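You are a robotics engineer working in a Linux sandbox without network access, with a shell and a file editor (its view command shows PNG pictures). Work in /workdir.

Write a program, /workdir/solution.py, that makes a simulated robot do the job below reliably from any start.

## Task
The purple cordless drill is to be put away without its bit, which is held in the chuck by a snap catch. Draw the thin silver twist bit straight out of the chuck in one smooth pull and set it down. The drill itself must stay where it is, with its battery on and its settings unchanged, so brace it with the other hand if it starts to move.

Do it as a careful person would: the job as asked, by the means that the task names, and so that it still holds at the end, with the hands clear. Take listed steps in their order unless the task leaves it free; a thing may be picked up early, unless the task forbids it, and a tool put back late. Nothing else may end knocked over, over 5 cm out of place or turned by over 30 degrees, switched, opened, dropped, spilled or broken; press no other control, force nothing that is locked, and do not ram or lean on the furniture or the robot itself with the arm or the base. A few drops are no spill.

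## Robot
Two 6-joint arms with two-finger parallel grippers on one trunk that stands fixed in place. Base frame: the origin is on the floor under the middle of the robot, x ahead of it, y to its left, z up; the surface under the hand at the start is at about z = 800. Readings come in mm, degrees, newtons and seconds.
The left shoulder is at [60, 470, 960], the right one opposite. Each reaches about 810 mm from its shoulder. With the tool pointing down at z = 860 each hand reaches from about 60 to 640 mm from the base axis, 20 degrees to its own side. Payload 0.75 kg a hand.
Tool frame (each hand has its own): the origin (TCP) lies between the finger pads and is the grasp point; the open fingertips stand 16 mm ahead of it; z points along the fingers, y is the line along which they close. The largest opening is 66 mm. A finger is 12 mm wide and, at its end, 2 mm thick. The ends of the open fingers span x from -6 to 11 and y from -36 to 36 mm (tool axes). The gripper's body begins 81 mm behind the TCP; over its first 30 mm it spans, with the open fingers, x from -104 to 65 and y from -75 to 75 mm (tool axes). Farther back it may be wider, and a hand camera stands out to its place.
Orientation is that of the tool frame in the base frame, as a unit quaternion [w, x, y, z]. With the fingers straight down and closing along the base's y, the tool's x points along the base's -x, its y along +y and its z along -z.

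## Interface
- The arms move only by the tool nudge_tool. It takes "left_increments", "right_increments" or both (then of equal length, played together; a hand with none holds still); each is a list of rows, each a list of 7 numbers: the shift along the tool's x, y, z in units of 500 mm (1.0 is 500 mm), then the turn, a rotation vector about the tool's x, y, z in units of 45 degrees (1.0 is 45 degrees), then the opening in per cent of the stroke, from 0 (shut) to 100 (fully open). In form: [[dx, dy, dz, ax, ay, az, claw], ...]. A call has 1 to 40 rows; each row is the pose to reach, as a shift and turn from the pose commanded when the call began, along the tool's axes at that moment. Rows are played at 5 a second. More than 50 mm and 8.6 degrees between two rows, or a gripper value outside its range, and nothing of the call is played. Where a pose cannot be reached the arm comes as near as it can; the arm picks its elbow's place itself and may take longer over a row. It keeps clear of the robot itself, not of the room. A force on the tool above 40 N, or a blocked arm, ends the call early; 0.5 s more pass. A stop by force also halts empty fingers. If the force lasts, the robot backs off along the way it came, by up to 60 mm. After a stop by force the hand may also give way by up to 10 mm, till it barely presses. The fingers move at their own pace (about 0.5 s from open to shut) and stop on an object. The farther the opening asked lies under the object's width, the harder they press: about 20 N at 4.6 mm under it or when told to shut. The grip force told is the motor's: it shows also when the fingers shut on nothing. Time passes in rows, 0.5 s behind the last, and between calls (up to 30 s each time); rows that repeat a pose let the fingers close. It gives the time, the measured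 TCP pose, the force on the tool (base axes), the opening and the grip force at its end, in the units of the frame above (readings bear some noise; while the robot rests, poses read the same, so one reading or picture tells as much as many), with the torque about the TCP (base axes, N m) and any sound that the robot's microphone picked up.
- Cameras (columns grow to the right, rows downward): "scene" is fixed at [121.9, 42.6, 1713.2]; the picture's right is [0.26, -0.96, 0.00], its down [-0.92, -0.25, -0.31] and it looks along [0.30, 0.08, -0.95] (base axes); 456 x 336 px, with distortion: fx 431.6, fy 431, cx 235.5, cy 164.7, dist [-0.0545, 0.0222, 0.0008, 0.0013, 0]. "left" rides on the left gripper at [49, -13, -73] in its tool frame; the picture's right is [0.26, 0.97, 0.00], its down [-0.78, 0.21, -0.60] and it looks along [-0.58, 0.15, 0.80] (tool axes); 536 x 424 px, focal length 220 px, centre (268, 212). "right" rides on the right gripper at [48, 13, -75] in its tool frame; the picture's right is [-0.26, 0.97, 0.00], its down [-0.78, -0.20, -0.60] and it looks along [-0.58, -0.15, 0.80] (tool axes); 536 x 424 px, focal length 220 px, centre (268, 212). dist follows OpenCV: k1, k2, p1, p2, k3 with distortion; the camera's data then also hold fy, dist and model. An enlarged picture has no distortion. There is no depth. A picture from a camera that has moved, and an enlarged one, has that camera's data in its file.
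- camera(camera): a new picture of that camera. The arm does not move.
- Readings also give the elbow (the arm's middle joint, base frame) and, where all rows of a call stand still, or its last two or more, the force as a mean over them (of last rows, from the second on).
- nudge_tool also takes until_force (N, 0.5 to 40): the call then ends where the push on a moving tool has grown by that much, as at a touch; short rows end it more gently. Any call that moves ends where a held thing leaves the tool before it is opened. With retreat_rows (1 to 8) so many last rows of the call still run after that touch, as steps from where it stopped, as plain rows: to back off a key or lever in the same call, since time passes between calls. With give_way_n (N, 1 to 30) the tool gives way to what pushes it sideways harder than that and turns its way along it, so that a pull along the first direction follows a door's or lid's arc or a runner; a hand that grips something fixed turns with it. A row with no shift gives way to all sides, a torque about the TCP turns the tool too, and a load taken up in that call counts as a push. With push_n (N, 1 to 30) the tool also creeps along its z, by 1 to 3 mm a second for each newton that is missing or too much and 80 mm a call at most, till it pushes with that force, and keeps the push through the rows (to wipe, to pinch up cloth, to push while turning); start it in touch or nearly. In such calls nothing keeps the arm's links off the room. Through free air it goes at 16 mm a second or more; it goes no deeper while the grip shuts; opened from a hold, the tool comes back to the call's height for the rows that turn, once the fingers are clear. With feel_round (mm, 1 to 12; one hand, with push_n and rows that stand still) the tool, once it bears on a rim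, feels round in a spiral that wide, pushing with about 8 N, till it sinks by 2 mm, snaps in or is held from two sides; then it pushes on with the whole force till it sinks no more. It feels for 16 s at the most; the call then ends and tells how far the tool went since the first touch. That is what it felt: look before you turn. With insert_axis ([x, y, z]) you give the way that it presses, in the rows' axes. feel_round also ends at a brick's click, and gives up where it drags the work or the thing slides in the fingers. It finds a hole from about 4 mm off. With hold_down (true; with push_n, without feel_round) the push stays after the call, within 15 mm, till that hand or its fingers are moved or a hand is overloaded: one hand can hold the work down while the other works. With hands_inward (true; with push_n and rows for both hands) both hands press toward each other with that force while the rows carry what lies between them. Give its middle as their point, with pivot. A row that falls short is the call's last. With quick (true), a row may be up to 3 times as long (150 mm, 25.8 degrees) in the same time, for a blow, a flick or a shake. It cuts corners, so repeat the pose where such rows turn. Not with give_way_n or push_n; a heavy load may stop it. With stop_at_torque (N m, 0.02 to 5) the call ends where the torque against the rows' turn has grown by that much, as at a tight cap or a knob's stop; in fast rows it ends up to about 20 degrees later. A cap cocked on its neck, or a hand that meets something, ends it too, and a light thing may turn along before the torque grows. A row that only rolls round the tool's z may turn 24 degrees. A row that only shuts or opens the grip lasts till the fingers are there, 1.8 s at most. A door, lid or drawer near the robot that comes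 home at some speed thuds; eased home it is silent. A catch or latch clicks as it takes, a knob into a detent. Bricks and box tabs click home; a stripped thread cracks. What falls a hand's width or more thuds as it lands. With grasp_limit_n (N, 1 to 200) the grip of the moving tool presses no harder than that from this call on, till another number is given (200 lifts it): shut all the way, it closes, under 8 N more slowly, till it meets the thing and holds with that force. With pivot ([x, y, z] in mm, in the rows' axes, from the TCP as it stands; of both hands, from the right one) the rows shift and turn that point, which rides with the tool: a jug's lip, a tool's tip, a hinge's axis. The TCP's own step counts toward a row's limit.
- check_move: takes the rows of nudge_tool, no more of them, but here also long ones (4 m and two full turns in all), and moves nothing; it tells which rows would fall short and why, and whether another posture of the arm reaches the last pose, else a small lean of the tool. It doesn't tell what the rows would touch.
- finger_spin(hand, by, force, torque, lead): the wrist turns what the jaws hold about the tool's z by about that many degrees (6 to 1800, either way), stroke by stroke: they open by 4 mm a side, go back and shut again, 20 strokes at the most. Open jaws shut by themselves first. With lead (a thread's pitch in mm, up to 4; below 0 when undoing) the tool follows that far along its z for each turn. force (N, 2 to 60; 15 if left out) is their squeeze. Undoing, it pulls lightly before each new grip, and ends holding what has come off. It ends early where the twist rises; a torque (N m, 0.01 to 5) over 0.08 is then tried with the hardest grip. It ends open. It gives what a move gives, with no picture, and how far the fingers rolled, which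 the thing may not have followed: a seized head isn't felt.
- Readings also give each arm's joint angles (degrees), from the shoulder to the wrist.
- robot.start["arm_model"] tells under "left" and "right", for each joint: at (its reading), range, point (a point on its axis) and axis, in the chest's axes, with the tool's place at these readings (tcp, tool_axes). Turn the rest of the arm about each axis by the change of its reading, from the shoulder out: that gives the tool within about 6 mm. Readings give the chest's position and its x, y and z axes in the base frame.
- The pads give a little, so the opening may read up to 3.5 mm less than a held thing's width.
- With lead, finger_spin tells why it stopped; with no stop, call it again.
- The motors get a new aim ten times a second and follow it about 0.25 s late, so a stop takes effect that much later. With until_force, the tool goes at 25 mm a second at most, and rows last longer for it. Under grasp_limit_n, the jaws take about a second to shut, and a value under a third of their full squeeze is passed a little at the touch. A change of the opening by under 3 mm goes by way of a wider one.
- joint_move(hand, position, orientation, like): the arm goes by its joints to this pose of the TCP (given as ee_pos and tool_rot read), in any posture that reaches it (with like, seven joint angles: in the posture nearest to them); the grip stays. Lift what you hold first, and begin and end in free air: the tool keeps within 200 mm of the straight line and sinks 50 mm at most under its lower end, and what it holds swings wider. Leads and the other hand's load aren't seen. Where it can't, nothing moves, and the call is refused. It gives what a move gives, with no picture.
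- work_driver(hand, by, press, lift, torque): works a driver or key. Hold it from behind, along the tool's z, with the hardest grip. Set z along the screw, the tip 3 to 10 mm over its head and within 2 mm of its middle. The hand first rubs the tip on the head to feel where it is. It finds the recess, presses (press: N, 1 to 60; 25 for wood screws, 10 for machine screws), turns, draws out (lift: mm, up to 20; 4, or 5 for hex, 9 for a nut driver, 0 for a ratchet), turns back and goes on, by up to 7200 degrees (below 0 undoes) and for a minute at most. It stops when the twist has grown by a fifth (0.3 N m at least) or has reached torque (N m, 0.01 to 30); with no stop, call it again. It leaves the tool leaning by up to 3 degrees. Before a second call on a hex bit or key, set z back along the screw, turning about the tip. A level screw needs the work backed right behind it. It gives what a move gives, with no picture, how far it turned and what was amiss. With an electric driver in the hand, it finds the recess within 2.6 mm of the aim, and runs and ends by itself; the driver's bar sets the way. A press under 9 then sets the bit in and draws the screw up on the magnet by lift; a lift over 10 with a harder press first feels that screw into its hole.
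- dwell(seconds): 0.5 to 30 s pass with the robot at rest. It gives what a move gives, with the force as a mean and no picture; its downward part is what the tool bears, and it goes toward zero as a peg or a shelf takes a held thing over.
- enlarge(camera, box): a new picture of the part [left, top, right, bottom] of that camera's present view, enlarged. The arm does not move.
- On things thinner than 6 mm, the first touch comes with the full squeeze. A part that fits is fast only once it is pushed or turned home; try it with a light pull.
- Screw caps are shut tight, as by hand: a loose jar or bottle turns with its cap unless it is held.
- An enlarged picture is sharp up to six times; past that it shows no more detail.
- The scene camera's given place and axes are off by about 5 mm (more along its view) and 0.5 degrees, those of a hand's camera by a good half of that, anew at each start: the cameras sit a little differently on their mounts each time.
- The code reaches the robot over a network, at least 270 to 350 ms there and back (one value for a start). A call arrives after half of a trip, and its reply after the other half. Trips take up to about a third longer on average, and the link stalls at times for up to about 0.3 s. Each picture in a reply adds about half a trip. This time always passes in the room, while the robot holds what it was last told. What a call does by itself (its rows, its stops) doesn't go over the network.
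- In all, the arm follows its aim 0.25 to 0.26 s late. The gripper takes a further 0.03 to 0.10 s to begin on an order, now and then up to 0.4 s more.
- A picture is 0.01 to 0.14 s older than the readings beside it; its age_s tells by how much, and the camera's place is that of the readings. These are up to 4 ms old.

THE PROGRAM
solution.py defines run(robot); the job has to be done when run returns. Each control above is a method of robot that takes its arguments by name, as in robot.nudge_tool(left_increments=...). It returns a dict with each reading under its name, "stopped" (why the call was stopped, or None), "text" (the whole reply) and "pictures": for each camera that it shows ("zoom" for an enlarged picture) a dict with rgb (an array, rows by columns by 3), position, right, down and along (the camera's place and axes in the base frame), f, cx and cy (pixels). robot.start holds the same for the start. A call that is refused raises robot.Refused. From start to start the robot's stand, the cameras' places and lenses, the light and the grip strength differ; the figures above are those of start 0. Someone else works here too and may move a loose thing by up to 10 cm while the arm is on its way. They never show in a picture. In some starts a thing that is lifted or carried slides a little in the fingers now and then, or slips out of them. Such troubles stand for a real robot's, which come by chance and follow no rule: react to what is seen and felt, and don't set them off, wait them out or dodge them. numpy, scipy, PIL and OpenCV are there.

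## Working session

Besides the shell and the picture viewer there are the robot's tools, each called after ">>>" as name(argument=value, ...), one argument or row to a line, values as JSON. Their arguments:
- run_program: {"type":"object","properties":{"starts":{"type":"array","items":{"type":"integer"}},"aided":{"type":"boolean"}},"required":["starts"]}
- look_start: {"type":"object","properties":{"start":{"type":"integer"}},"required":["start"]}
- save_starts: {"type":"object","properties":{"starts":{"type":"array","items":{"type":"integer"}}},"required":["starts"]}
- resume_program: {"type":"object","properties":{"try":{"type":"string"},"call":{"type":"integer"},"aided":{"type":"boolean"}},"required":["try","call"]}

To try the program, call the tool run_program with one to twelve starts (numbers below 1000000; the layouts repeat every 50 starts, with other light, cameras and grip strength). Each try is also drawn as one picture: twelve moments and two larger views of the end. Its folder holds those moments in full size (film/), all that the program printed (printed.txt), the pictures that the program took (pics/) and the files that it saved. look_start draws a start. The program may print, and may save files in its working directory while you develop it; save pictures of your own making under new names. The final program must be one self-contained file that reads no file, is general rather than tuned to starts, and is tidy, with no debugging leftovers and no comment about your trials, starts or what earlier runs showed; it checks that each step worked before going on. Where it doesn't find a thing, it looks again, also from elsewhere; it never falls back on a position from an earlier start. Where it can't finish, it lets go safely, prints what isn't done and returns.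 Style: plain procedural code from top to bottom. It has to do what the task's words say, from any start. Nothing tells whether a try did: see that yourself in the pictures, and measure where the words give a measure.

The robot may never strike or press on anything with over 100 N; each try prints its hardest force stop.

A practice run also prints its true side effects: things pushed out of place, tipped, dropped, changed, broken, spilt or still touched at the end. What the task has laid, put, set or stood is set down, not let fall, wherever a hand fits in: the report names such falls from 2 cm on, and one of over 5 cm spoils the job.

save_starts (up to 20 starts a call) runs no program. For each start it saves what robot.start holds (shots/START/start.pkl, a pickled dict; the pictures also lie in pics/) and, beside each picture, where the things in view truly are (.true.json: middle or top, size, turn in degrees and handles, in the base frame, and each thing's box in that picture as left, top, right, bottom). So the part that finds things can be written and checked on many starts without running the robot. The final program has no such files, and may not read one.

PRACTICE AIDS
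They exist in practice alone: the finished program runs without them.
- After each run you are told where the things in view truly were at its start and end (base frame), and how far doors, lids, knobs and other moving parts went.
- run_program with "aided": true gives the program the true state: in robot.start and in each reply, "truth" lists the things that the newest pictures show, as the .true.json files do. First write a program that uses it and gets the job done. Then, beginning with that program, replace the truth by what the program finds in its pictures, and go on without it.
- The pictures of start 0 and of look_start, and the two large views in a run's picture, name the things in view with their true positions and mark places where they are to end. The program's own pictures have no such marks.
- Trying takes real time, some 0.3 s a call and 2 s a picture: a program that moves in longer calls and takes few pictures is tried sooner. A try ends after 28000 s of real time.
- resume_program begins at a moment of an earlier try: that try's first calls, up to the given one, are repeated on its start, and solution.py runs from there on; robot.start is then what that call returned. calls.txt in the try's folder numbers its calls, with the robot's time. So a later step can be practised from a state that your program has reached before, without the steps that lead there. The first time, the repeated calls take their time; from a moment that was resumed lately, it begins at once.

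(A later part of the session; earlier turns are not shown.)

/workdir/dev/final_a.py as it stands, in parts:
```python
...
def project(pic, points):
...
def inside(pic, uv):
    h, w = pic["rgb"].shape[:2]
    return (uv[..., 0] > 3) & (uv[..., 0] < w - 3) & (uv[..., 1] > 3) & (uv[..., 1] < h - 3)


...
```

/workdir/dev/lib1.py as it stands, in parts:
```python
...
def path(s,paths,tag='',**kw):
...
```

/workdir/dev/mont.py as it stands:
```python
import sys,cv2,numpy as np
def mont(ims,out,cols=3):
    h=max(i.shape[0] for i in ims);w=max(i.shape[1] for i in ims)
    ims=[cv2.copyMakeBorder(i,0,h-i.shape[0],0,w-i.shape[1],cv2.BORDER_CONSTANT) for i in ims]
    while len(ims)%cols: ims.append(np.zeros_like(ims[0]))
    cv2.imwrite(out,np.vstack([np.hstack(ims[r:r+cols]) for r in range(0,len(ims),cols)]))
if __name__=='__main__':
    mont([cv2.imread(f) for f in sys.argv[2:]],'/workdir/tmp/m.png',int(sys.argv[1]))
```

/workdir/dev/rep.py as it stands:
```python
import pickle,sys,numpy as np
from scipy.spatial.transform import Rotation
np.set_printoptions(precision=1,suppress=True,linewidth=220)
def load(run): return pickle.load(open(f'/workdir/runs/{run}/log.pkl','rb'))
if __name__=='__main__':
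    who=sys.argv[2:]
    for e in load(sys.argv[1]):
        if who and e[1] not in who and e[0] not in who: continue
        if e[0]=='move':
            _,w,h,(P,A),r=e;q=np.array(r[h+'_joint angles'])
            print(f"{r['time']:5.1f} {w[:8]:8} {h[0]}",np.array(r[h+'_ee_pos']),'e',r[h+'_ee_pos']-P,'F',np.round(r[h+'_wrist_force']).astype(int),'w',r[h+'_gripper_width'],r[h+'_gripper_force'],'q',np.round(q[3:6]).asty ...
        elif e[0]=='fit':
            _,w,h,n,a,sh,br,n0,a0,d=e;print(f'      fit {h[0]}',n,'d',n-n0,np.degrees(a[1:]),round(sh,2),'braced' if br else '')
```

>>> run_program(
  starts=[32,33,34,35,36,37,38,39,40,41,42,43],
)

```text
start 32: the program ran to its end; ended at 115 s after 67 calls; force stops 0; side effects: none; picture: runs/060_start32/film.png
truly, at the start (base frame, mm): drill chuck middle [466.0, 90.0, 963.0], turned to -0.0 degrees (shut 0.0, open 360.0); drill clutch ring middle [465.0, 83.0, 933.0], turned to 300.0 degrees (shut 0.0, open 300.0); drill gear switch middle [464.0, 37.0, 898.0], slid to 0.0 (shut 0.0, open 10.0); drill trigger middle [466.0, 121.0, 897.0], slid to -0.0 (shut 0.0, open 8.0); cordless drill middle [465.0, 123.0, 862.0], turned -92.0 degrees; sanding block middle [580.0, 610.0, 815.0], turned -10.0 degrees; drill battery middle [470.0, 239.0, 859.0], turned -92.0 degrees; guitar tone knob middle [620.0, -133.0, 853.0], turned to 150.0 degrees (shut 0.0, open 300.0)
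truly, at the end (base frame, mm): drill chuck middle [465.0, 91.0, 963.0], turned to 0.2 degrees (shut 0.0, open 360.0); sanding block middle [580.0, 610.0, 815.0], turned -10.0 degrees; twist bit middle [346.0, 345.0, 802.0], turned -117.0 degrees
truly, parts that move: drill chuck turns from 0 (shut) to 360 (open) degrees: -0 at the start, -0 to 0.4 on the way, 0.2 at the end; drill clutch ring turns from 0 (shut) to 300 (open) degrees: 300 at the start, 300 to 300 on the way, 300 at the end; drill gear switch slides from 0 (shut) to 10 (open) mm: 0 at the start, 0 to 0 on the way, 0 at the end; drill trigger slides from 0 (shut) to 8 (open) mm: -0 at the start, -0 to -0 on the way, -0 at the end; guitar tone knob turns from 0 (shut) to 300 (open) degrees: 150 at the start, 150 to 150 on the way, 150 at the end; guitar volume knob turns from 0 (shut) to 300 (open) degrees: 0 at the start, 0 to 0 on the way, 0 at the end
Done: the bit lies on the table and the drill is where it was

start 33: the program ran to its end; ended at 112 s after 67 calls; force stops 0; side effects: none; picture: runs/060_start33/film.png
truly, at the start (base frame, mm): drill chuck middle [515.0, 90.0, 963.0], turned to -0.0 degrees (shut 0.0, open 360.0); drill gear switch middle [514.0, 37.0, 898.0], slid to 0.0 (shut 0.0, open 10.0); drill clutch ring middle [515.0, 83.0, 933.0], turned to 300.0 degrees (shut 0.0, open 300.0); drill trigger middle [516.0, 121.0, 897.0], slid to -0.0 (shut 0.0, open 8.0); cordless drill middle [515.0, 123.0, 862.0], turned -92.0 degrees
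truly, at the end (base frame, mm): drill chuck middle [516.0, 91.0, 963.0], turned to -0.2 degrees (shut 0.0, open 360.0); sanding block middle [630.0, 610.0, 815.0], turned -10.0 degrees; twist bit middle [410.0, 349.0, 802.0], turned -108.0 degrees
truly, parts that move: drill chuck turns from 0 (shut) to 360 (open) degrees: -0 at the start, -0.2 to 0.2 on the way, -0.2 at the end; drill gear switch slides from 0 (shut) to 10 (open) mm: 0 at the start, 0 to 0 on the way, 0 at the end; drill clutch ring turns from 0 (shut) to 300 (open) degrees: 300 at the start, 300 to 300 on the way, 300 at the end; drill trigger slides from 0 (shut) to 8 (open) mm: -0 at the start, -0 to -0 on the way, -0 at the end; guitar tone knob turns from 0 (shut) to 300 (open) degrees: 150 at the start, 150 to 150 on the way, 150 at the end; guitar volume knob turns from 0 (shut) to 300 (open) degrees: 0 at the start, 0 to 0 on the way, 0 at the end
Done: the bit lies on the table and the drill is where it was

start 34: the program ran to its end; ended at 111 s after 62 calls; force stops 0; side effects: none; picture: runs/060_start34/film.png
truly, at the start (base frame, mm): drill chuck middle [465.0, 140.0, 963.0], turned to -0.0 degrees (shut 0.0, open 360.0); drill clutch ring middle [465.0, 133.0, 933.0], turned to 300.0 degrees (shut 0.0, open 300.0); drill trigger middle [466.0, 171.0, 897.0], slid to -0.0 (shut 0.0, open 8.0); drill battery middle [470.0, 289.0, 859.0], turned -92.0 degrees; cordless drill middle [465.0, 173.0, 862.0], turned -92.0 degrees; drill gear switch middle [464.0, 87.0, 898.0], slid to 0.0 (shut 0.0, open 10.0); guitar tone knob middle [620.0, -83.0, 853.0], turned to 150.0 degrees (shut 0.0, open 300.0); guitar volume knob middle [648.0, -99.0, 853.0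], turned to 0.0 degrees (shut 0.0, open 300.0)
truly, at the end (base frame, mm): drill chuck middle [465.0, 139.0, 963.0], turned to 1.0 degrees (shut 0.0, open 360.0); twist bit middle [353.0, 403.0, 802.0], turned -103.0 degrees; sanding block middle [580.0, 660.0, 815.0], turned -10.0 degrees
truly, parts that move: drill chuck turns from 0 (shut) to 360 (open) degrees: -0 at the start, -0 to 1.1 on the way, 1 at the end; drill clutch ring turns from 0 (shut) to 300 (open) degrees: 300 at the start, 300 to 300 on the way, 300 at the end; drill trigger slides from 0 (shut) to 8 (open) mm: -0 at the start, -0 to -0 on the way, -0 at the end; drill gear switch slides from 0 (shut) to 10 (open) mm: 0 at the start, 0 to 0 on the way, 0 at the end; guitar tone knob turns from 0 (shut) to 300 (open) degrees: 150 at the start, 150 to 150 on the way, 150 at the end; guitar volume knob turns from 0 (shut) to 300 (open) degrees: 0 at the start, 0 to 0 on the way, 0 at the end
Done: the bit lies on the table and the drill is where it was

start 35: the program ran to its end; ended at 113 s after 65 calls; force stops 0; side effects: none; picture: runs/060_start35/film.png
truly, at the start (base frame, mm): drill chuck middle [466.0, 90.0, 963.0], turned to -0.0 degrees (shut 0.0, open 360.0); drill clutch ring middle [465.0, 83.0, 933.0], turned to 300.0 degrees (shut 0.0, open 300.0); drill trigger middle [466.0, 121.0, 897.0], slid to -0.0 (shut 0.0, open 8.0); cordless drill middle [465.0, 123.0, 862.0], turned -92.0 degrees; sanding block middle [580.0, 610.0, 815.0], turned -10.0 degrees; guitar tone knob middle [620.0, -133.0, 853.0], turned to 150.0 degrees (shut 0.0, open 300.0)
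truly, at the end (base frame, mm): drill chuck middle [465.0, 90.0, 963.0], turned to 0.8 degrees (shut 0.0, open 360.0); sanding block middle [580.0, 610.0, 815.0], turned -10.0 degrees; twist bit middle [342.0, 352.0, 802.0], turned -115.0 degrees
truly, parts that move: drill chuck turns from 0 (shut) to 360 (open) degrees: -0 at the start, -0 to 1 on the way, 0.8 at the end; drill clutch ring turns from 0 (shut) to 300 (open) degrees: 300 at the start, 300 to 300 on the way, 300 at the end; drill trigger slides from 0 (shut) to 8 (open) mm: -0 at the start, -0 to -0 on the way, -0 at the end; guitar tone knob turns from 0 (shut) to 300 (open) degrees: 150 at the start, 150 to 150 on the way, 150 at the end; guitar volume knob turns from 0 (shut) to 300 (open) degrees: 0 at the start, 0 to 0 on the way, 0 at the end
Done: the bit lies on the table and the drill is where it was

start 36: the program ran to its end; ended at 109 s after 63 calls; force stops 0; side effects: none; picture: runs/060_start36/film.png
truly, at the start (base frame, mm): drill chuck middle [516.0, 90.0, 963.0], turned to -0.0 degrees (shut 0.0, open 360.0); twist bit middle [516.0, 100.0, 1001.0], turned -92.0 degrees; drill clutch ring middle [515.0, 83.0, 933.0], turned to 300.0 degrees (shut 0.0, open 300.0); drill trigger middle [516.0, 121.0, 897.0], slid to -0.0 (shut 0.0, open 8.0); drill battery middle [520.0, 239.0, 859.0], turned -92.0 degrees; drill gear switch middle [514.0, 37.0, 898.0], slid to 0.0 (shut 0.0, open 10.0); cordless drill middle [515.0, 123.0, 862.0], turned -92.0 degrees
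truly, at the end (base frame, mm): drill chuck middle [515.0, 90.0, 963.0], turned to -0.0 degrees (shut 0.0, open 360.0); sanding block middle [630.0, 610.0, 815.0], turned -10.0 degrees; twist bit middle [400.0, 343.0, 802.0], turned -113.0 degrees
truly, parts that move: drill chuck turns from 0 (shut) to 360 (open) degrees: -0 at the start, -0 to 0.2 on the way, -0 at the end; drill clutch ring turns from 0 (shut) to 300 (open) degrees: 300 at the start, 300 to 300 on the way, 300 at the end; drill trigger slides from 0 (shut) to 8 (open) mm: -0 at the start, -0 to -0 on the way, -0 at the end; drill gear switch slides from 0 (shut) to 10 (open) mm: 0 at the start, 0 to 0 on the way, 0 at the end; guitar tone knob turns from 0 (shut) to 300 (open) degrees: 150 at the start, 150 to 150 on the way, 150 at the end; guitar volume knob turns from 0 (shut) to 300 (open) degrees: 0 at the start, 0 to 0 on the way, 0 at the end; pickup selector switch turns from -28 (shut) to 28 (open) degrees: -28 at the start, -28 to -28 on the way, -28 at the end
Done: the bit lies on the table and the drill is where it was

start 37: the program ran to its end; ended at 114 s after 65 calls; force stops 0; side effects: none; picture: runs/060_start37/film.png
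truly, at the start (base frame, mm): drill chuck middle [465.0, 140.0, 963.0], turned to -0.0 degrees (shut 0.0, open 360.0); twist bit middle [466.0, 150.0, 1001.0], turned -92.0 degrees; drill clutch ring middle [465.0, 133.0, 933.0], turned to 300.0 degrees (shut 0.0, open 300.0); drill gear switch middle [464.0, 87.0, 898.0], slid to 0.0 (shut 0.0, open 10.0); drill trigger middle [466.0, 171.0, 897.0], slid to -0.0 (shut 0.0, open 8.0); cordless drill middle [465.0, 173.0, 862.0], turned -92.0 degrees; battery latch middle [508.0, 285.0, 889.0], turned to -0.0 degrees (shut 0.0, open 10.0); drill battery middle [470.0, 289.0, 859.0], turned -92.0 degrees; guitar tone knob middle [620.0, -83.0, 853.0], turned to 150.0 degrees (shut 0.0, open 300.0); guitar volume knob middle [648.0, -99.0, 853.0], turned to 0.0 degrees (shut 0.0, open 300.0)
truly, at the end (base frame, mm): drill chuck middle [467.0, 142.0, 963.0], turned to 0.1 degrees (shut 0.0, open 360.0); twist bit middle [349.0, 394.0, 802.0], turned -105.0 degrees; sanding block middle [580.0, 660.0, 815.0], turned -10.0 degrees
truly, parts that move: drill chuck turns from 0 (shut) to 360 (open) degrees: -0 at the start, -0 to 0.6 on the way, 0.1 at the end; drill clutch ring turns from 0 (shut) to 300 (open) degrees: 300 at the start, 300 to 300 on the way, 300 at the end; drill gear switch slides from 0 (shut) to 10 (open) mm: 0 at the start, 0 to 0 on the way, 0 at the end; drill trigger slides from 0 (shut) to 8 (open) mm: -0 at the start, -0 to -0 on the way, -0 at the end; battery latch turns from 0 (shut) to 10 (open) degrees: -0 at the start, -0 to -0 on the way, -0 at the end; guitar tone knob turns from 0 (shut) to 300 (open) degrees: 150 at the start, 150 to 150 on the way, 150 at the end; guitar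 volume knob turns from 0 (shut) to 300 (open) degrees: 0 at the start, 0 to 0 on the way, 0 at the end
Done: the bit lies on the table and the drill is where it was

start 38: the program ran to its end; ended at 111 s after 67 calls; force stops 0; side effects: none; picture: runs/060_start38/film.png
truly, at the start (base frame, mm): drill chuck middle [465.0, 90.0, 963.0], turned to -0.0 degrees (shut 0.0, open 360.0); drill clutch ring middle [465.0, 83.0, 933.0], turned to 300.0 degrees (shut 0.0, open 300.0); drill gear switch middle [464.0, 37.0, 898.0], slid to 0.0 (shut 0.0, open 10.0); drill trigger middle [466.0, 121.0, 897.0], slid to -0.0 (shut 0.0, open 8.0); cordless drill middle [465.0, 123.0, 862.0], turned -92.0 degrees; sanding block middle [580.0, 610.0, 815.0], turned -10.0 degrees; guitar tone knob middle [620.0, -133.0, 853.0], turned to 150.0 degrees (shut 0.0, open 300.0); drill battery middle [470.0, 239.0, 859.0], turned -92.0 degrees; guitar volume knob middle [648.0, -149.0, 853.0], turned to 0.0 degrees (shut 0.0, open 300.0)
truly, at the end (base frame, mm): drill chuck middle [466.0, 91.0, 963.0], turned to 0.1 degrees (shut 0.0, open 360.0); sanding block middle [580.0, 610.0, 815.0], turned -10.0 degrees; twist bit middle [348.0, 346.0, 802.0], turned -112.0 degrees
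truly, parts that move: drill chuck turns from 0 (shut) to 360 (open) degrees: -0 at the start, -0.2 to 0.3 on the way, 0.1 at the end; drill clutch ring turns from 0 (shut) to 300 (open) degrees: 300 at the start, 300 to 300 on the way, 300 at the end; drill gear switch slides from 0 (shut) to 10 (open) mm: 0 at the start, 0 to 0 on the way, 0 at the end; drill trigger slides from 0 (shut) to 8 (open) mm: -0 at the start, -0 to -0 on the way, -0 at the end; guitar tone knob turns from 0 (shut) to 300 (open) degrees: 150 at the start, 150 to 150 on the way, 150 at the end; guitar volume knob turns from 0 (shut) to 300 (open) degrees: 0 at the start, 0 to 0 on the way, 0 at the end
Done: the bit lies on the table and the drill is where it was

start 39: the program ran to its end; ended at 112 s after 64 calls; force stops 0; side effects: none; picture: runs/060_start39/film.png
truly, at the start (base frame, mm): drill chuck middle [465.0, 140.0, 963.0], turned to -0.0 degrees (shut 0.0, open 360.0); drill clutch ring middle [465.0, 133.0, 933.0], turned to 300.0 degrees (shut 0.0, open 300.0); drill trigger middle [466.0, 171.0, 897.0], slid to -0.0 (shut 0.0, open 8.0); battery latch middle [508.0, 285.0, 889.0], turned to -0.0 degrees (shut 0.0, open 10.0); drill battery middle [470.0, 289.0, 859.0], turned -92.0 degrees; drill gear switch middle [464.0, 87.0, 898.0], slid to 0.0 (shut 0.0, open 10.0); cordless drill middle [465.0, 173.0, 862.0], turned -92.0 degrees; guitar tone knob middle [620.0, -83.0, 853.0], turned to 150.0 degrees (shut 0.0, open 300.0); guitar volume knob middle [648.0, -99.0, 853.0], turned to 0.0 degrees (shut 0.0, open 300.0)
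truly, at the end (base frame, mm): drill chuck middle [465.0, 139.0, 963.0], turned to 1.1 degrees (shut 0.0, open 360.0); sanding block middle [580.0, 660.0, 815.0], turned -10.0 degrees; twist bit middle [348.0, 389.0, 802.0], turned -106.0 degrees
truly, parts that move: drill chuck turns from 0 (shut) to 360 (open) degrees: -0 at the start, -0 to 1.4 on the way, 1.1 at the end; drill clutch ring turns from 0 (shut) to 300 (open) degrees: 300 at the start, 300 to 300 on the way, 300 at the end; drill trigger slides from 0 (shut) to 8 (open) mm: -0 at the start, -0 to -0 on the way, -0 at the end; battery latch turns from 0 (shut) to 10 (open) degrees: -0 at the start, -0 to -0 on the way, -0 at the end; drill gear switch slides from 0 (shut) to 10 (open) mm: 0 at the start, 0 to 0 on the way, 0 at the end; guitar tone knob turns from 0 (shut) to 300 (open) degrees: 150 at the start, 150 to 150 on the way, 150 at the end; guitar volume knob turns from 0 (shut) to 300 (open) degrees: 0 at the start, 0 to 0 on the way, 0 at the end; pickup selector switch turns from -28 (shut) to 28 (open) degrees: -28 at the start, -28 to -28 on the way, -28 at the end
Done: the bit lies on the table and the drill is where it was

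start 40: the program ran to its end; ended at 108 s after 62 calls; force stops 0; side effects: none; picture: runs/060_start40/film.png
truly, at the start (base frame, mm): drill chuck middle [465.0, 90.0, 963.0], turned to -0.0 degrees (shut 0.0, open 360.0); drill clutch ring middle [465.0, 83.0, 933.0], turned to 300.0 degrees (shut 0.0, open 300.0); drill trigger middle [466.0, 121.0, 897.0], slid to -0.0 (shut 0.0, open 8.0); drill gear switch middle [464.0, 37.0, 898.0], slid to 0.0 (shut 0.0, open 10.0); drill battery middle [470.0, 239.0, 859.0], turned -92.0 degrees; cordless drill middle [465.0, 123.0, 862.0], turned -92.0 degrees; battery latch middle [508.0, 235.0, 889.0], turned to -0.0 degrees (shut 0.0, open 10.0); guitar tone knob middle [620.0, -133.0, 853.0], turned to 150.0 degrees (shut 0.0, open 300.0)
truly, at the end (base frame, mm): drill chuck middle [465.0, 89.0, 963.0], turned to -0.1 degrees (shut 0.0, open 360.0); sanding block middle [580.0, 610.0, 815.0], turned -10.0 degrees
truly, parts that move: drill chuck turns from 0 (shut) to 360 (open) degrees: -0 at the start, -0.2 to 0.1 on the way, -0.1 at the end; drill clutch ring turns from 0 (shut) to 300 (open) degrees: 300 at the start, 300 to 300 on the way, 300 at the end; drill trigger slides from 0 (shut) to 8 (open) mm: -0 at the start, -0 to -0 on the way, -0 at the end; drill gear switch slides from 0 (shut) to 10 (open) mm: 0 at the start, 0 to 0 on the way, 0 at the end; battery latch turns from 0 (shut) to 10 (open) degrees: -0 at the start, -0 to -0 on the way, -0 at the end; guitar tone knob turns from 0 (shut) to 300 (open) degrees: 150 at the start, 150 to 150 on the way, 150 at the end; guitar volume knob turns from 0 (shut) to 300 (open) degrees: 0 at the start, 0 to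 0 on the way, 0 at the end; pickup selector switch turns from -28 (shut) to 28 (open) degrees: -28 at the start, -28 to -28 on the way, -28 at the end
Done: the bit lies on the table and the drill is where it was

start 41: the program ran to its end; ended at 108 s after 62 calls; force stops 0; side effects: none; picture: runs/060_start41/film.png
truly, at the start (base frame, mm): drill chuck middle [466.0, 140.0, 963.0], turned to -0.0 degrees (shut 0.0, open 360.0); twist bit middle [466.0, 150.0, 1001.0], turned -92.0 degrees; drill clutch ring middle [465.0, 133.0, 933.0], turned to 300.0 degrees (shut 0.0, open 300.0); drill trigger middle [466.0, 171.0, 897.0], slid to -0.0 (shut 0.0, open 8.0); drill battery middle [470.0, 289.0, 859.0], turned -92.0 degrees; cordless drill middle [465.0, 173.0, 862.0], turned -92.0 degrees; drill gear switch middle [464.0, 87.0, 898.0], slid to 0.0 (shut 0.0, open 10.0); guitar tone knob middle [620.0, -83.0, 853.0], turned to 150.0 degrees (shut 0.0, open 300.0); guitar volume knob middle [648.0, -99.0, 853.0], turned to 0.0 degrees (shut 0.0, open 300.0)
truly, at the end (base frame, mm): drill chuck middle [465.0, 139.0, 963.0], turned to 0.8 degrees (shut 0.0, open 360.0); twist bit middle [348.0, 401.0, 802.0], turned -112.0 degrees; sanding block middle [580.0, 660.0, 815.0], turned -10.0 degrees
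truly, parts that move: drill chuck turns from 0 (shut) to 360 (open) degrees: -0 at the start, -0 to 1 on the way, 0.8 at the end; drill clutch ring turns from 0 (shut) to 300 (open) degrees: 300 at the start, 300 to 300 on the way, 300 at the end; drill trigger slides from 0 (shut) to 8 (open) mm: -0 at the start, -0 to -0 on the way, -0 at the end; drill gear switch slides from 0 (shut) to 10 (open) mm: 0 at the start, 0 to 0 on the way, 0 at the end; guitar tone knob turns from 0 (shut) to 300 (open) degrees: 150 at the start, 150 to 150 on the way, 150 at the end; guitar volume knob turns from 0 (shut) to 300 (open) degrees: 0 at the start, 0 to 0 on the way, 0 at the end
Done: the bit lies on the table and the drill is where it was

start 42: the program ran to its end; ended at 113 s after 67 calls; force stops 0; side effects: none; picture: runs/060_start42/film.png
truly, at the start (base frame, mm): drill chuck middle [466.0, 90.0, 963.0], turned to -0.0 degrees (shut 0.0, open 360.0); twist bit middle [466.0, 100.0, 1001.0], turned -92.0 degrees; drill clutch ring middle [465.0, 83.0, 933.0], turned to 300.0 degrees (shut 0.0, open 300.0); drill trigger middle [466.0, 121.0, 897.0], slid to -0.0 (shut 0.0, open 8.0); drill direction switch middle [470.0, 100.0, 887.0], slid to -4.0 (shut -4.0, open 4.0); cordless drill middle [465.0, 123.0, 862.0], turned -92.0 degrees; drill gear switch middle [464.0, 37.0, 898.0], slid to 0.0 (shut 0.0, open 10.0); drill battery middle [470.0, 239.0, 859.0], turned -92.0 degrees; guitar tone knob middle [620.0, -133.0, 853.0], turned to 150.0 degrees (shut 0.0, open 300.0)
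truly, at the end (base frame, mm): drill chuck middle [466.0, 91.0, 963.0], turned to 1.0 degrees (shut 0.0, open 360.0); sanding block middle [580.0, 610.0, 815.0], turned -10.0 degrees
truly, parts that move: drill chuck turns from 0 (shut) to 360 (open) degrees: -0 at the start, -0 to 1.2 on the way, 1 at the end; drill clutch ring turns from 0 (shut) to 300 (open) degrees: 300 at the start, 300 to 300 on the way, 300 at the end; drill trigger slides from 0 (shut) to 8 (open) mm: -0 at the start, -0 to -0 on the way, -0 at the end; drill direction switch slides from -4 (shut) to 4 (open) mm: -4 at the start, -4 to -4 on the way, -4 at the end; drill gear switch slides from 0 (shut) to 10 (open) mm: 0 at the start, 0 to 0 on the way, 0 at the end; guitar tone knob turns from 0 (shut) to 300 (open) degrees: 150 at the start, 150 to 150 on the way, 150 at the end; guitar volume knob turns from 0 (shut) to 300 (open) degrees: 0 at the start, 0 to 0 on the way, 0 at the end; pickup selector switch turns from -28 (shut) to 28 (open) degrees: -28 at the start, -28 to -28 on the way, -28 at the end
Done: the bit lies on the table and the drill is where it was

start 43: the program ran to its end; ended at 109 s after 62 calls; force stops 0; side effects: none; picture: runs/060_start43/film.png
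truly, at the start (base frame, mm): drill chuck middle [466.0, 140.0, 963.0], turned to -0.0 degrees (shut 0.0, open 360.0); battery latch middle [508.0, 284.0, 889.0], turned to -0.0 degrees (shut 0.0, open 10.0); drill clutch ring middle [465.0, 133.0, 933.0], turned to 300.0 degrees (shut 0.0, open 300.0); drill trigger middle [466.0, 171.0, 897.0], slid to -0.0 (shut 0.0, open 8.0); drill battery middle [470.0, 289.0, 859.0], turned -92.0 degrees; drill direction switch middle [470.0, 150.0, 887.0], slid to -4.0 (shut -4.0, open 4.0); cordless drill middle [465.0, 173.0, 862.0], turned -92.0 degrees; drill gear switch middle [464.0, 87.0, 898.0], slid to 0.0 (shut 0.0, open 10.0); guitar tone knob middle [620.0, -83.0, 853.0], turned to 150.0 degrees (shut 0.0, open 300.0); guitar volume knob middle [648.0, -99.0, 853.0], turned to 0.0 degrees (shut 0.0, open 300.0); ash test board middle [640.0, 520.0, 821.0], turned 0.0 degrees
truly, at the end (base frame, mm): drill chuck middle [465.0, 140.0, 963.0], turned to 0.1 degrees (shut 0.0, open 360.0); twist bit middle [334.0, 403.0, 802.0], turned -105.0 degrees; sanding block middle [580.0, 660.0, 815.0], turned -10.0 degrees
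truly, parts that move: drill chuck turns from 0 (shut) to 360 (open) degrees: -0 at the start, -0 to 0.2 on the way, 0.1 at the end; battery latch turns from 0 (shut) to 10 (open) degrees: -0 at the start, -0 to -0 on the way, -0 at the end; drill clutch ring turns from 0 (shut) to 300 (open) degrees: 300 at the start, 300 to 300 on the way, 300 at the end; drill trigger slides from 0 (shut) to 8 (open) mm: -0 at the start, -0 to -0 on the way, -0 at the end; drill direction switch slides from -4 (shut) to 4 (open) mm: -4 at the start, -4 to -4 on the way, -4 at the end; drill gear switch slides from 0 (shut) to 10 (open) mm: 0 at the start, 0 to 0 on the way, 0 at the end; guitar tone knob turns from 0 (shut) to 300 (open) degrees: 150 at the start, 150 to 150 on the way, 150 at the end; guitar volume knob turns from 0 (shut) to 300 (open) degrees: 0 at the start, 0 to 0 on the way, 0 at the end
Done: the bit lies on the table and the drill is where it was
```

```bash
cd /workdir/dev; python3 - <<'E'
import cv2,glob,os
from mont import mont
ims=[]
for r in sorted(glob.glob('/workdir/runs/060_*')):
    im=cv2.imread(sorted(glob.glob(r+'/pics/*_left.png'))[-1])[20:300,120:440]
    cv2.putText(im,r[-7:],(5,22),0,.7,(0,255,255),2);ims.append(im)
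mont(ims,'/workdir/tmp/m.png',4)
E
```

```text
(no output)
```

View /workdir/tmp/m.png

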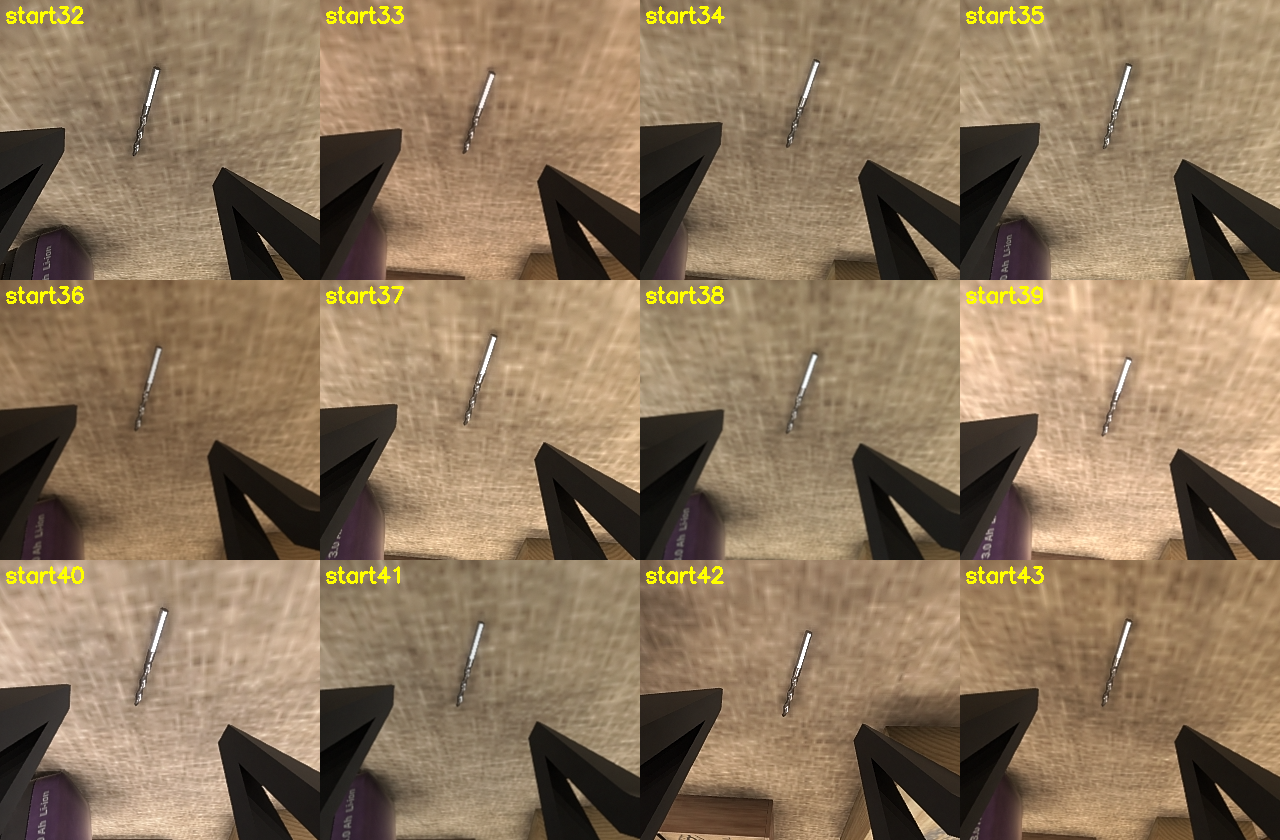

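View /workdir/runs/060_start42/film.png

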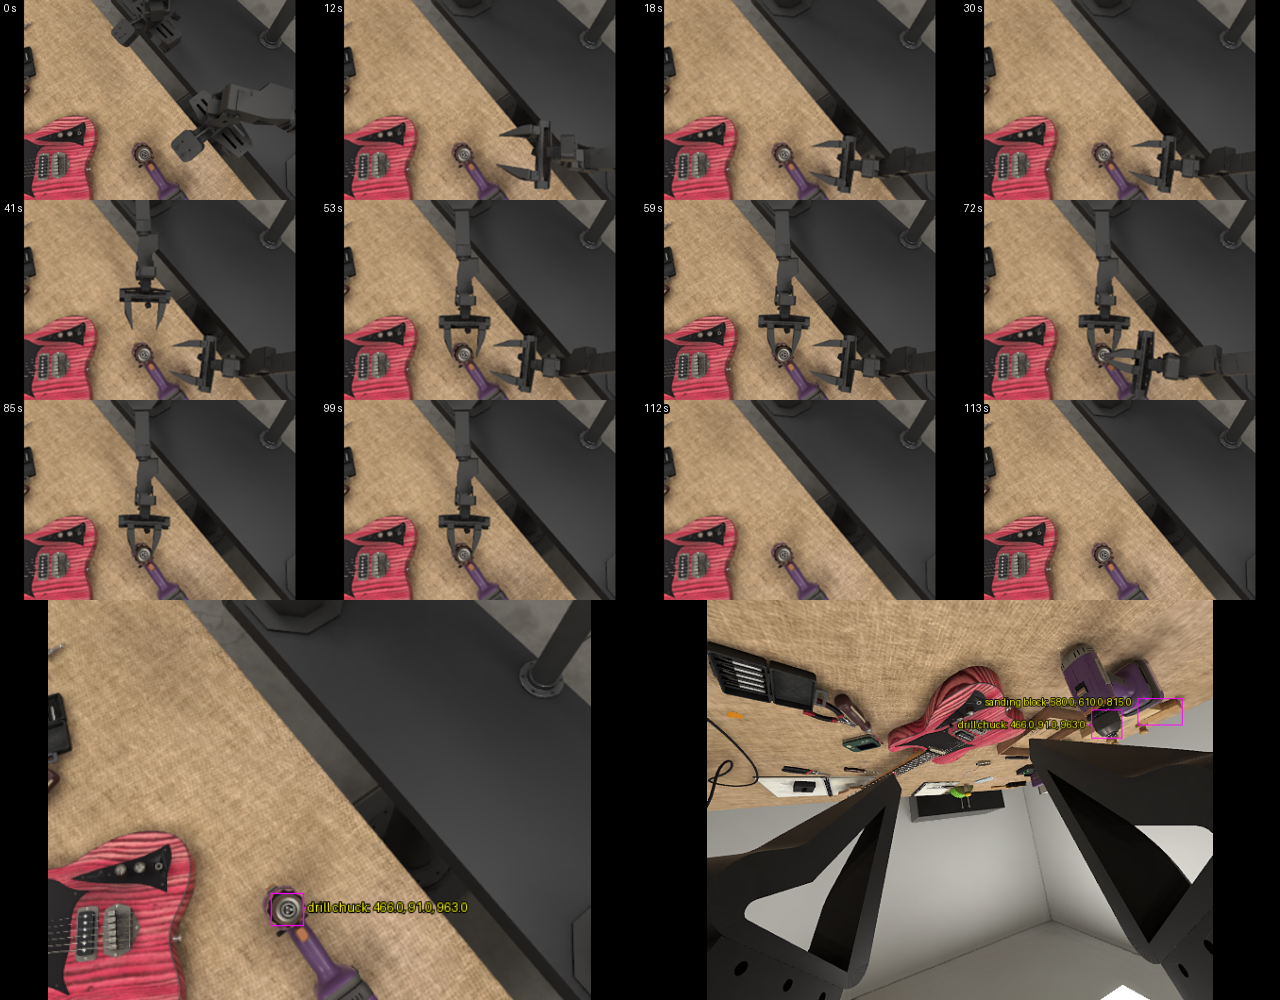

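```bash
cd /workdir; ls shots | sort -n | tr '\n' ' '; cat dev/tf2.py; cat runs/060_start42/calls.txt | head -9 | tr '\n' ' '
```

```text
0 1 2 3 4 5 6 7 8 9 10 11 12 13 14 15 16 17 18 19 20 21 22 23 24 25 26 27 28 29 30 31 32 33 34 35 36 37 38 39 40 41 42 43 44 45 46 47 48 49 import sys,glob,os,numpy as np,time
from rep import load
sys.path.insert(0,'/workdir');import solution as S
from multiprocessing import Pool
def one(run):
    L=load(run);out={'left':[],'right':[]}
    for i,e in enumerate(L):
        if e[0]=='fit' and L[i-1][0]=='pic':
            r=S.find_chuck(L[i-1][3],e[7],e[8],*((35,80) if e[9]>=30 else (15,)));n,a,sh,c=S.DBG['fit']
            d=np.linalg.norm(n-e[3])
            out[e[2]].append(f'{n[0]:3.0f}/{sh:.2f}{"" if r else "X"}'+(f'({(n-e[3])[2]:+.1f})' if d>.8 else ''))
    return run[4:]+' L '+' '.join(out['left'])+'   R '+' '.join(out['right'])
if __name__=='__main__':
    R=[os.path.basename(p) for a in sys.argv[1:] for p in sorted(glob.glob(f'/workdir/runs/{a}*'))]
    with Pool(4) as p: print('\n'.join(p.map(one,R)))
1 2.6 s joint_move 2 4.4 s joint_move 3 4.8 s camera 4 7.4 s joint_move 5 7.7 s camera 6 9.8 s joint_move 7 12.2 s joint_move 8 12.6 s enlarge 9 13.2 s camera 
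```

>>> save_starts(
  starts=[1042,2092,3142,4017,5228,6333,7401,8519,9644,10755,11866,12977,13088,14199,15210,16321,17432,18543,19654,20765],
)

```text
shots/1042: start.pkl, pics/000_scene.true.json, pics/000_right.true.json, pics/000_left.true.json
shots/2092: start.pkl, pics/000_scene.true.json, pics/000_right.true.json, pics/000_left.true.json
shots/3142: start.pkl, pics/000_scene.true.json, pics/000_right.true.json, pics/000_left.true.json
shots/4017: start.pkl, pics/000_scene.true.json, pics/000_right.true.json, pics/000_left.true.json
shots/5228: start.pkl, pics/000_scene.true.json, pics/000_right.true.json, pics/000_left.true.json
shots/6333: start.pkl, pics/000_scene.true.json, pics/000_right.true.json, pics/000_left.true.json
shots/7401: start.pkl, pics/000_scene.true.json, pics/000_right.true.json, pics/000_left.true.json
shots/8519: start.pkl, pics/000_scene.true.json, pics/000_right.true.json, pics/000_left.true.json
shots/9644: start.pkl, pics/000_scene.true.json, pics/000_right.true.json, pics/000_left.true.json
shots/10755: start.pkl, pics/000_scene.true.json, pics/000_right.true.json, pics/000_left.true.json
shots/11866: start.pkl, pics/000_scene.true.json, pics/000_right.true.json, pics/000_left.true.json
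shots/12977: start.pkl, pics/000_scene.true.json, pics/000_right.true.json, pics/000_left.true.json
shots/13088: start.pkl, pics/000_scene.true.json, pics/000_right.true.json, pics/000_left.true.json
shots/14199: start.pkl, pics/000_scene.true.json, pics/000_right.true.json, pics/000_left.true.json
shots/15210: start.pkl, pics/000_scene.true.json, pics/000_right.true.json, pics/000_left.true.json
shots/16321: start.pkl, pics/000_scene.true.json, pics/000_right.true.json, pics/000_left.true.json
shots/17432: start.pkl, pics/000_scene.true.json, pics/000_right.true.json, pics/000_left.true.json
shots/18543: start.pkl, pics/000_scene.true.json, pics/000_right.true.json, pics/000_left.true.json
shots/19654: start.pkl, pics/000_scene.true.json, pics/000_right.true.json, pics/000_left.true.json
shots/20765: start.pkl, pics/000_scene.true.json, pics/000_right.true.json, pics/000_left.true.json
```

```bash
cd /workdir/dev; cat > sv.py <<'E'
import sys,glob,pickle,json,cv2,numpy as np
sys.path.insert(0,'/workdir');import solution as S
from mont import mont
np.set_printoptions(precision=0,suppress=True)
def truth(n):
    for cam in('scene','left','right'):
        T=json.load(open(f'/workdir/shots/{n%50}/pics/000_{cam}.true.json'))
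        T=T if isinstance(T,list) else T.get('things',T)
        for t in T:
            if t['name']=='drill chuck': return np.array(t['centre'])
ims=[]
for n in [42,40,44,45,46,47,48,49]+sorted(int(p.split('/')[-1]) for p in glob.glob('/workdir/shots/*') if int(p.split('/')[-1])>=50):
    st=pickle.load(open(f'/workdir/shots/{n}/start.pkl','rb'));pic=st['pictures']['scene'];c=truth(n)
    uv=S.project(pic,np.array([c,c+[4,150,-60],c+[-115,255,-163]]))
    im=pic['rgb'][...,::-1].copy()
    for u in uv: cv2.circle(im,tuple(u.astype(int).tolist()),6,(0,255,0),2)
    cv2.putText(im,str(n),(5,28),0,1,(0,255,255),2);ims.append(cv2.resize(im,None,fx=.45,fy=.45,interpolation=cv2.INTER_AREA))
    print(n,pic['position'],S.inside(pic,uv).astype(int),end=' | ')
mont(ims,'/workdir/tmp/m.png',7)
E
python3 sv.py
```

```text
42 [ 503.  224. 1694.] [1 0 0] | 40 [ 427.   89. 1733.] [1 1 1] | 44 [ 650.  462. 1915.] [1 1 1] | 45 [ 498.  141. 1724.] [1 1 1] | 46 [ 594.   18. 1693.] [1 1 1] | 47 [ 132.  224. 1687.] [1 1 1] | 48 [ 135.  311. 1948.] [1 1 1] | 49 [ 680.  204. 2247.] [1 1 1] | 1042 [ 733.   78. 2222.] [1 1 1] | 2092 [ 659.  233. 1898.] [1 1 1] | 3142 [ 503.  210. 1940.] [1 1 1] | 4017 [ 359.  174. 1727.] [1 1 0] | 5228 [ 429.  182. 1733.] [1 1 1] | 6333 [ 668.  -39. 2220.] [1 1 1] | 7401 [ 411.  -93. 1736.] [1 1 1] | 8519 [ 384.  -29. 1736.] [1 1 1] | 9644 [ 433.  123. 1729.] [1 1 1] | 10755 [ 670.  362. 1916.] [1 1 1] | 11866 [ 579.  106. 1695.] [1 1 1] | 12977 [ 207.  -14. 1713.] [1 1 1] | 13088 [ 483.   85. 1728.] [1 1 1] | 14199 [ 507.  190. 1707.] [1 1 1] | 15210 [ 307.   61. 1748.] [1 1 1] | 16321 [ 559.  -44. 1715.] [1 1 1] | 17432 [ 505. -130. 1698.] [1 1 1] | 18543 [ 285.   98. 1733.] [1 1 1] | 19654 [ 555.   47. 1706.] [1 1 1] | 20765 [ 531. -134. 1704.] [1 1 1] |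 
```

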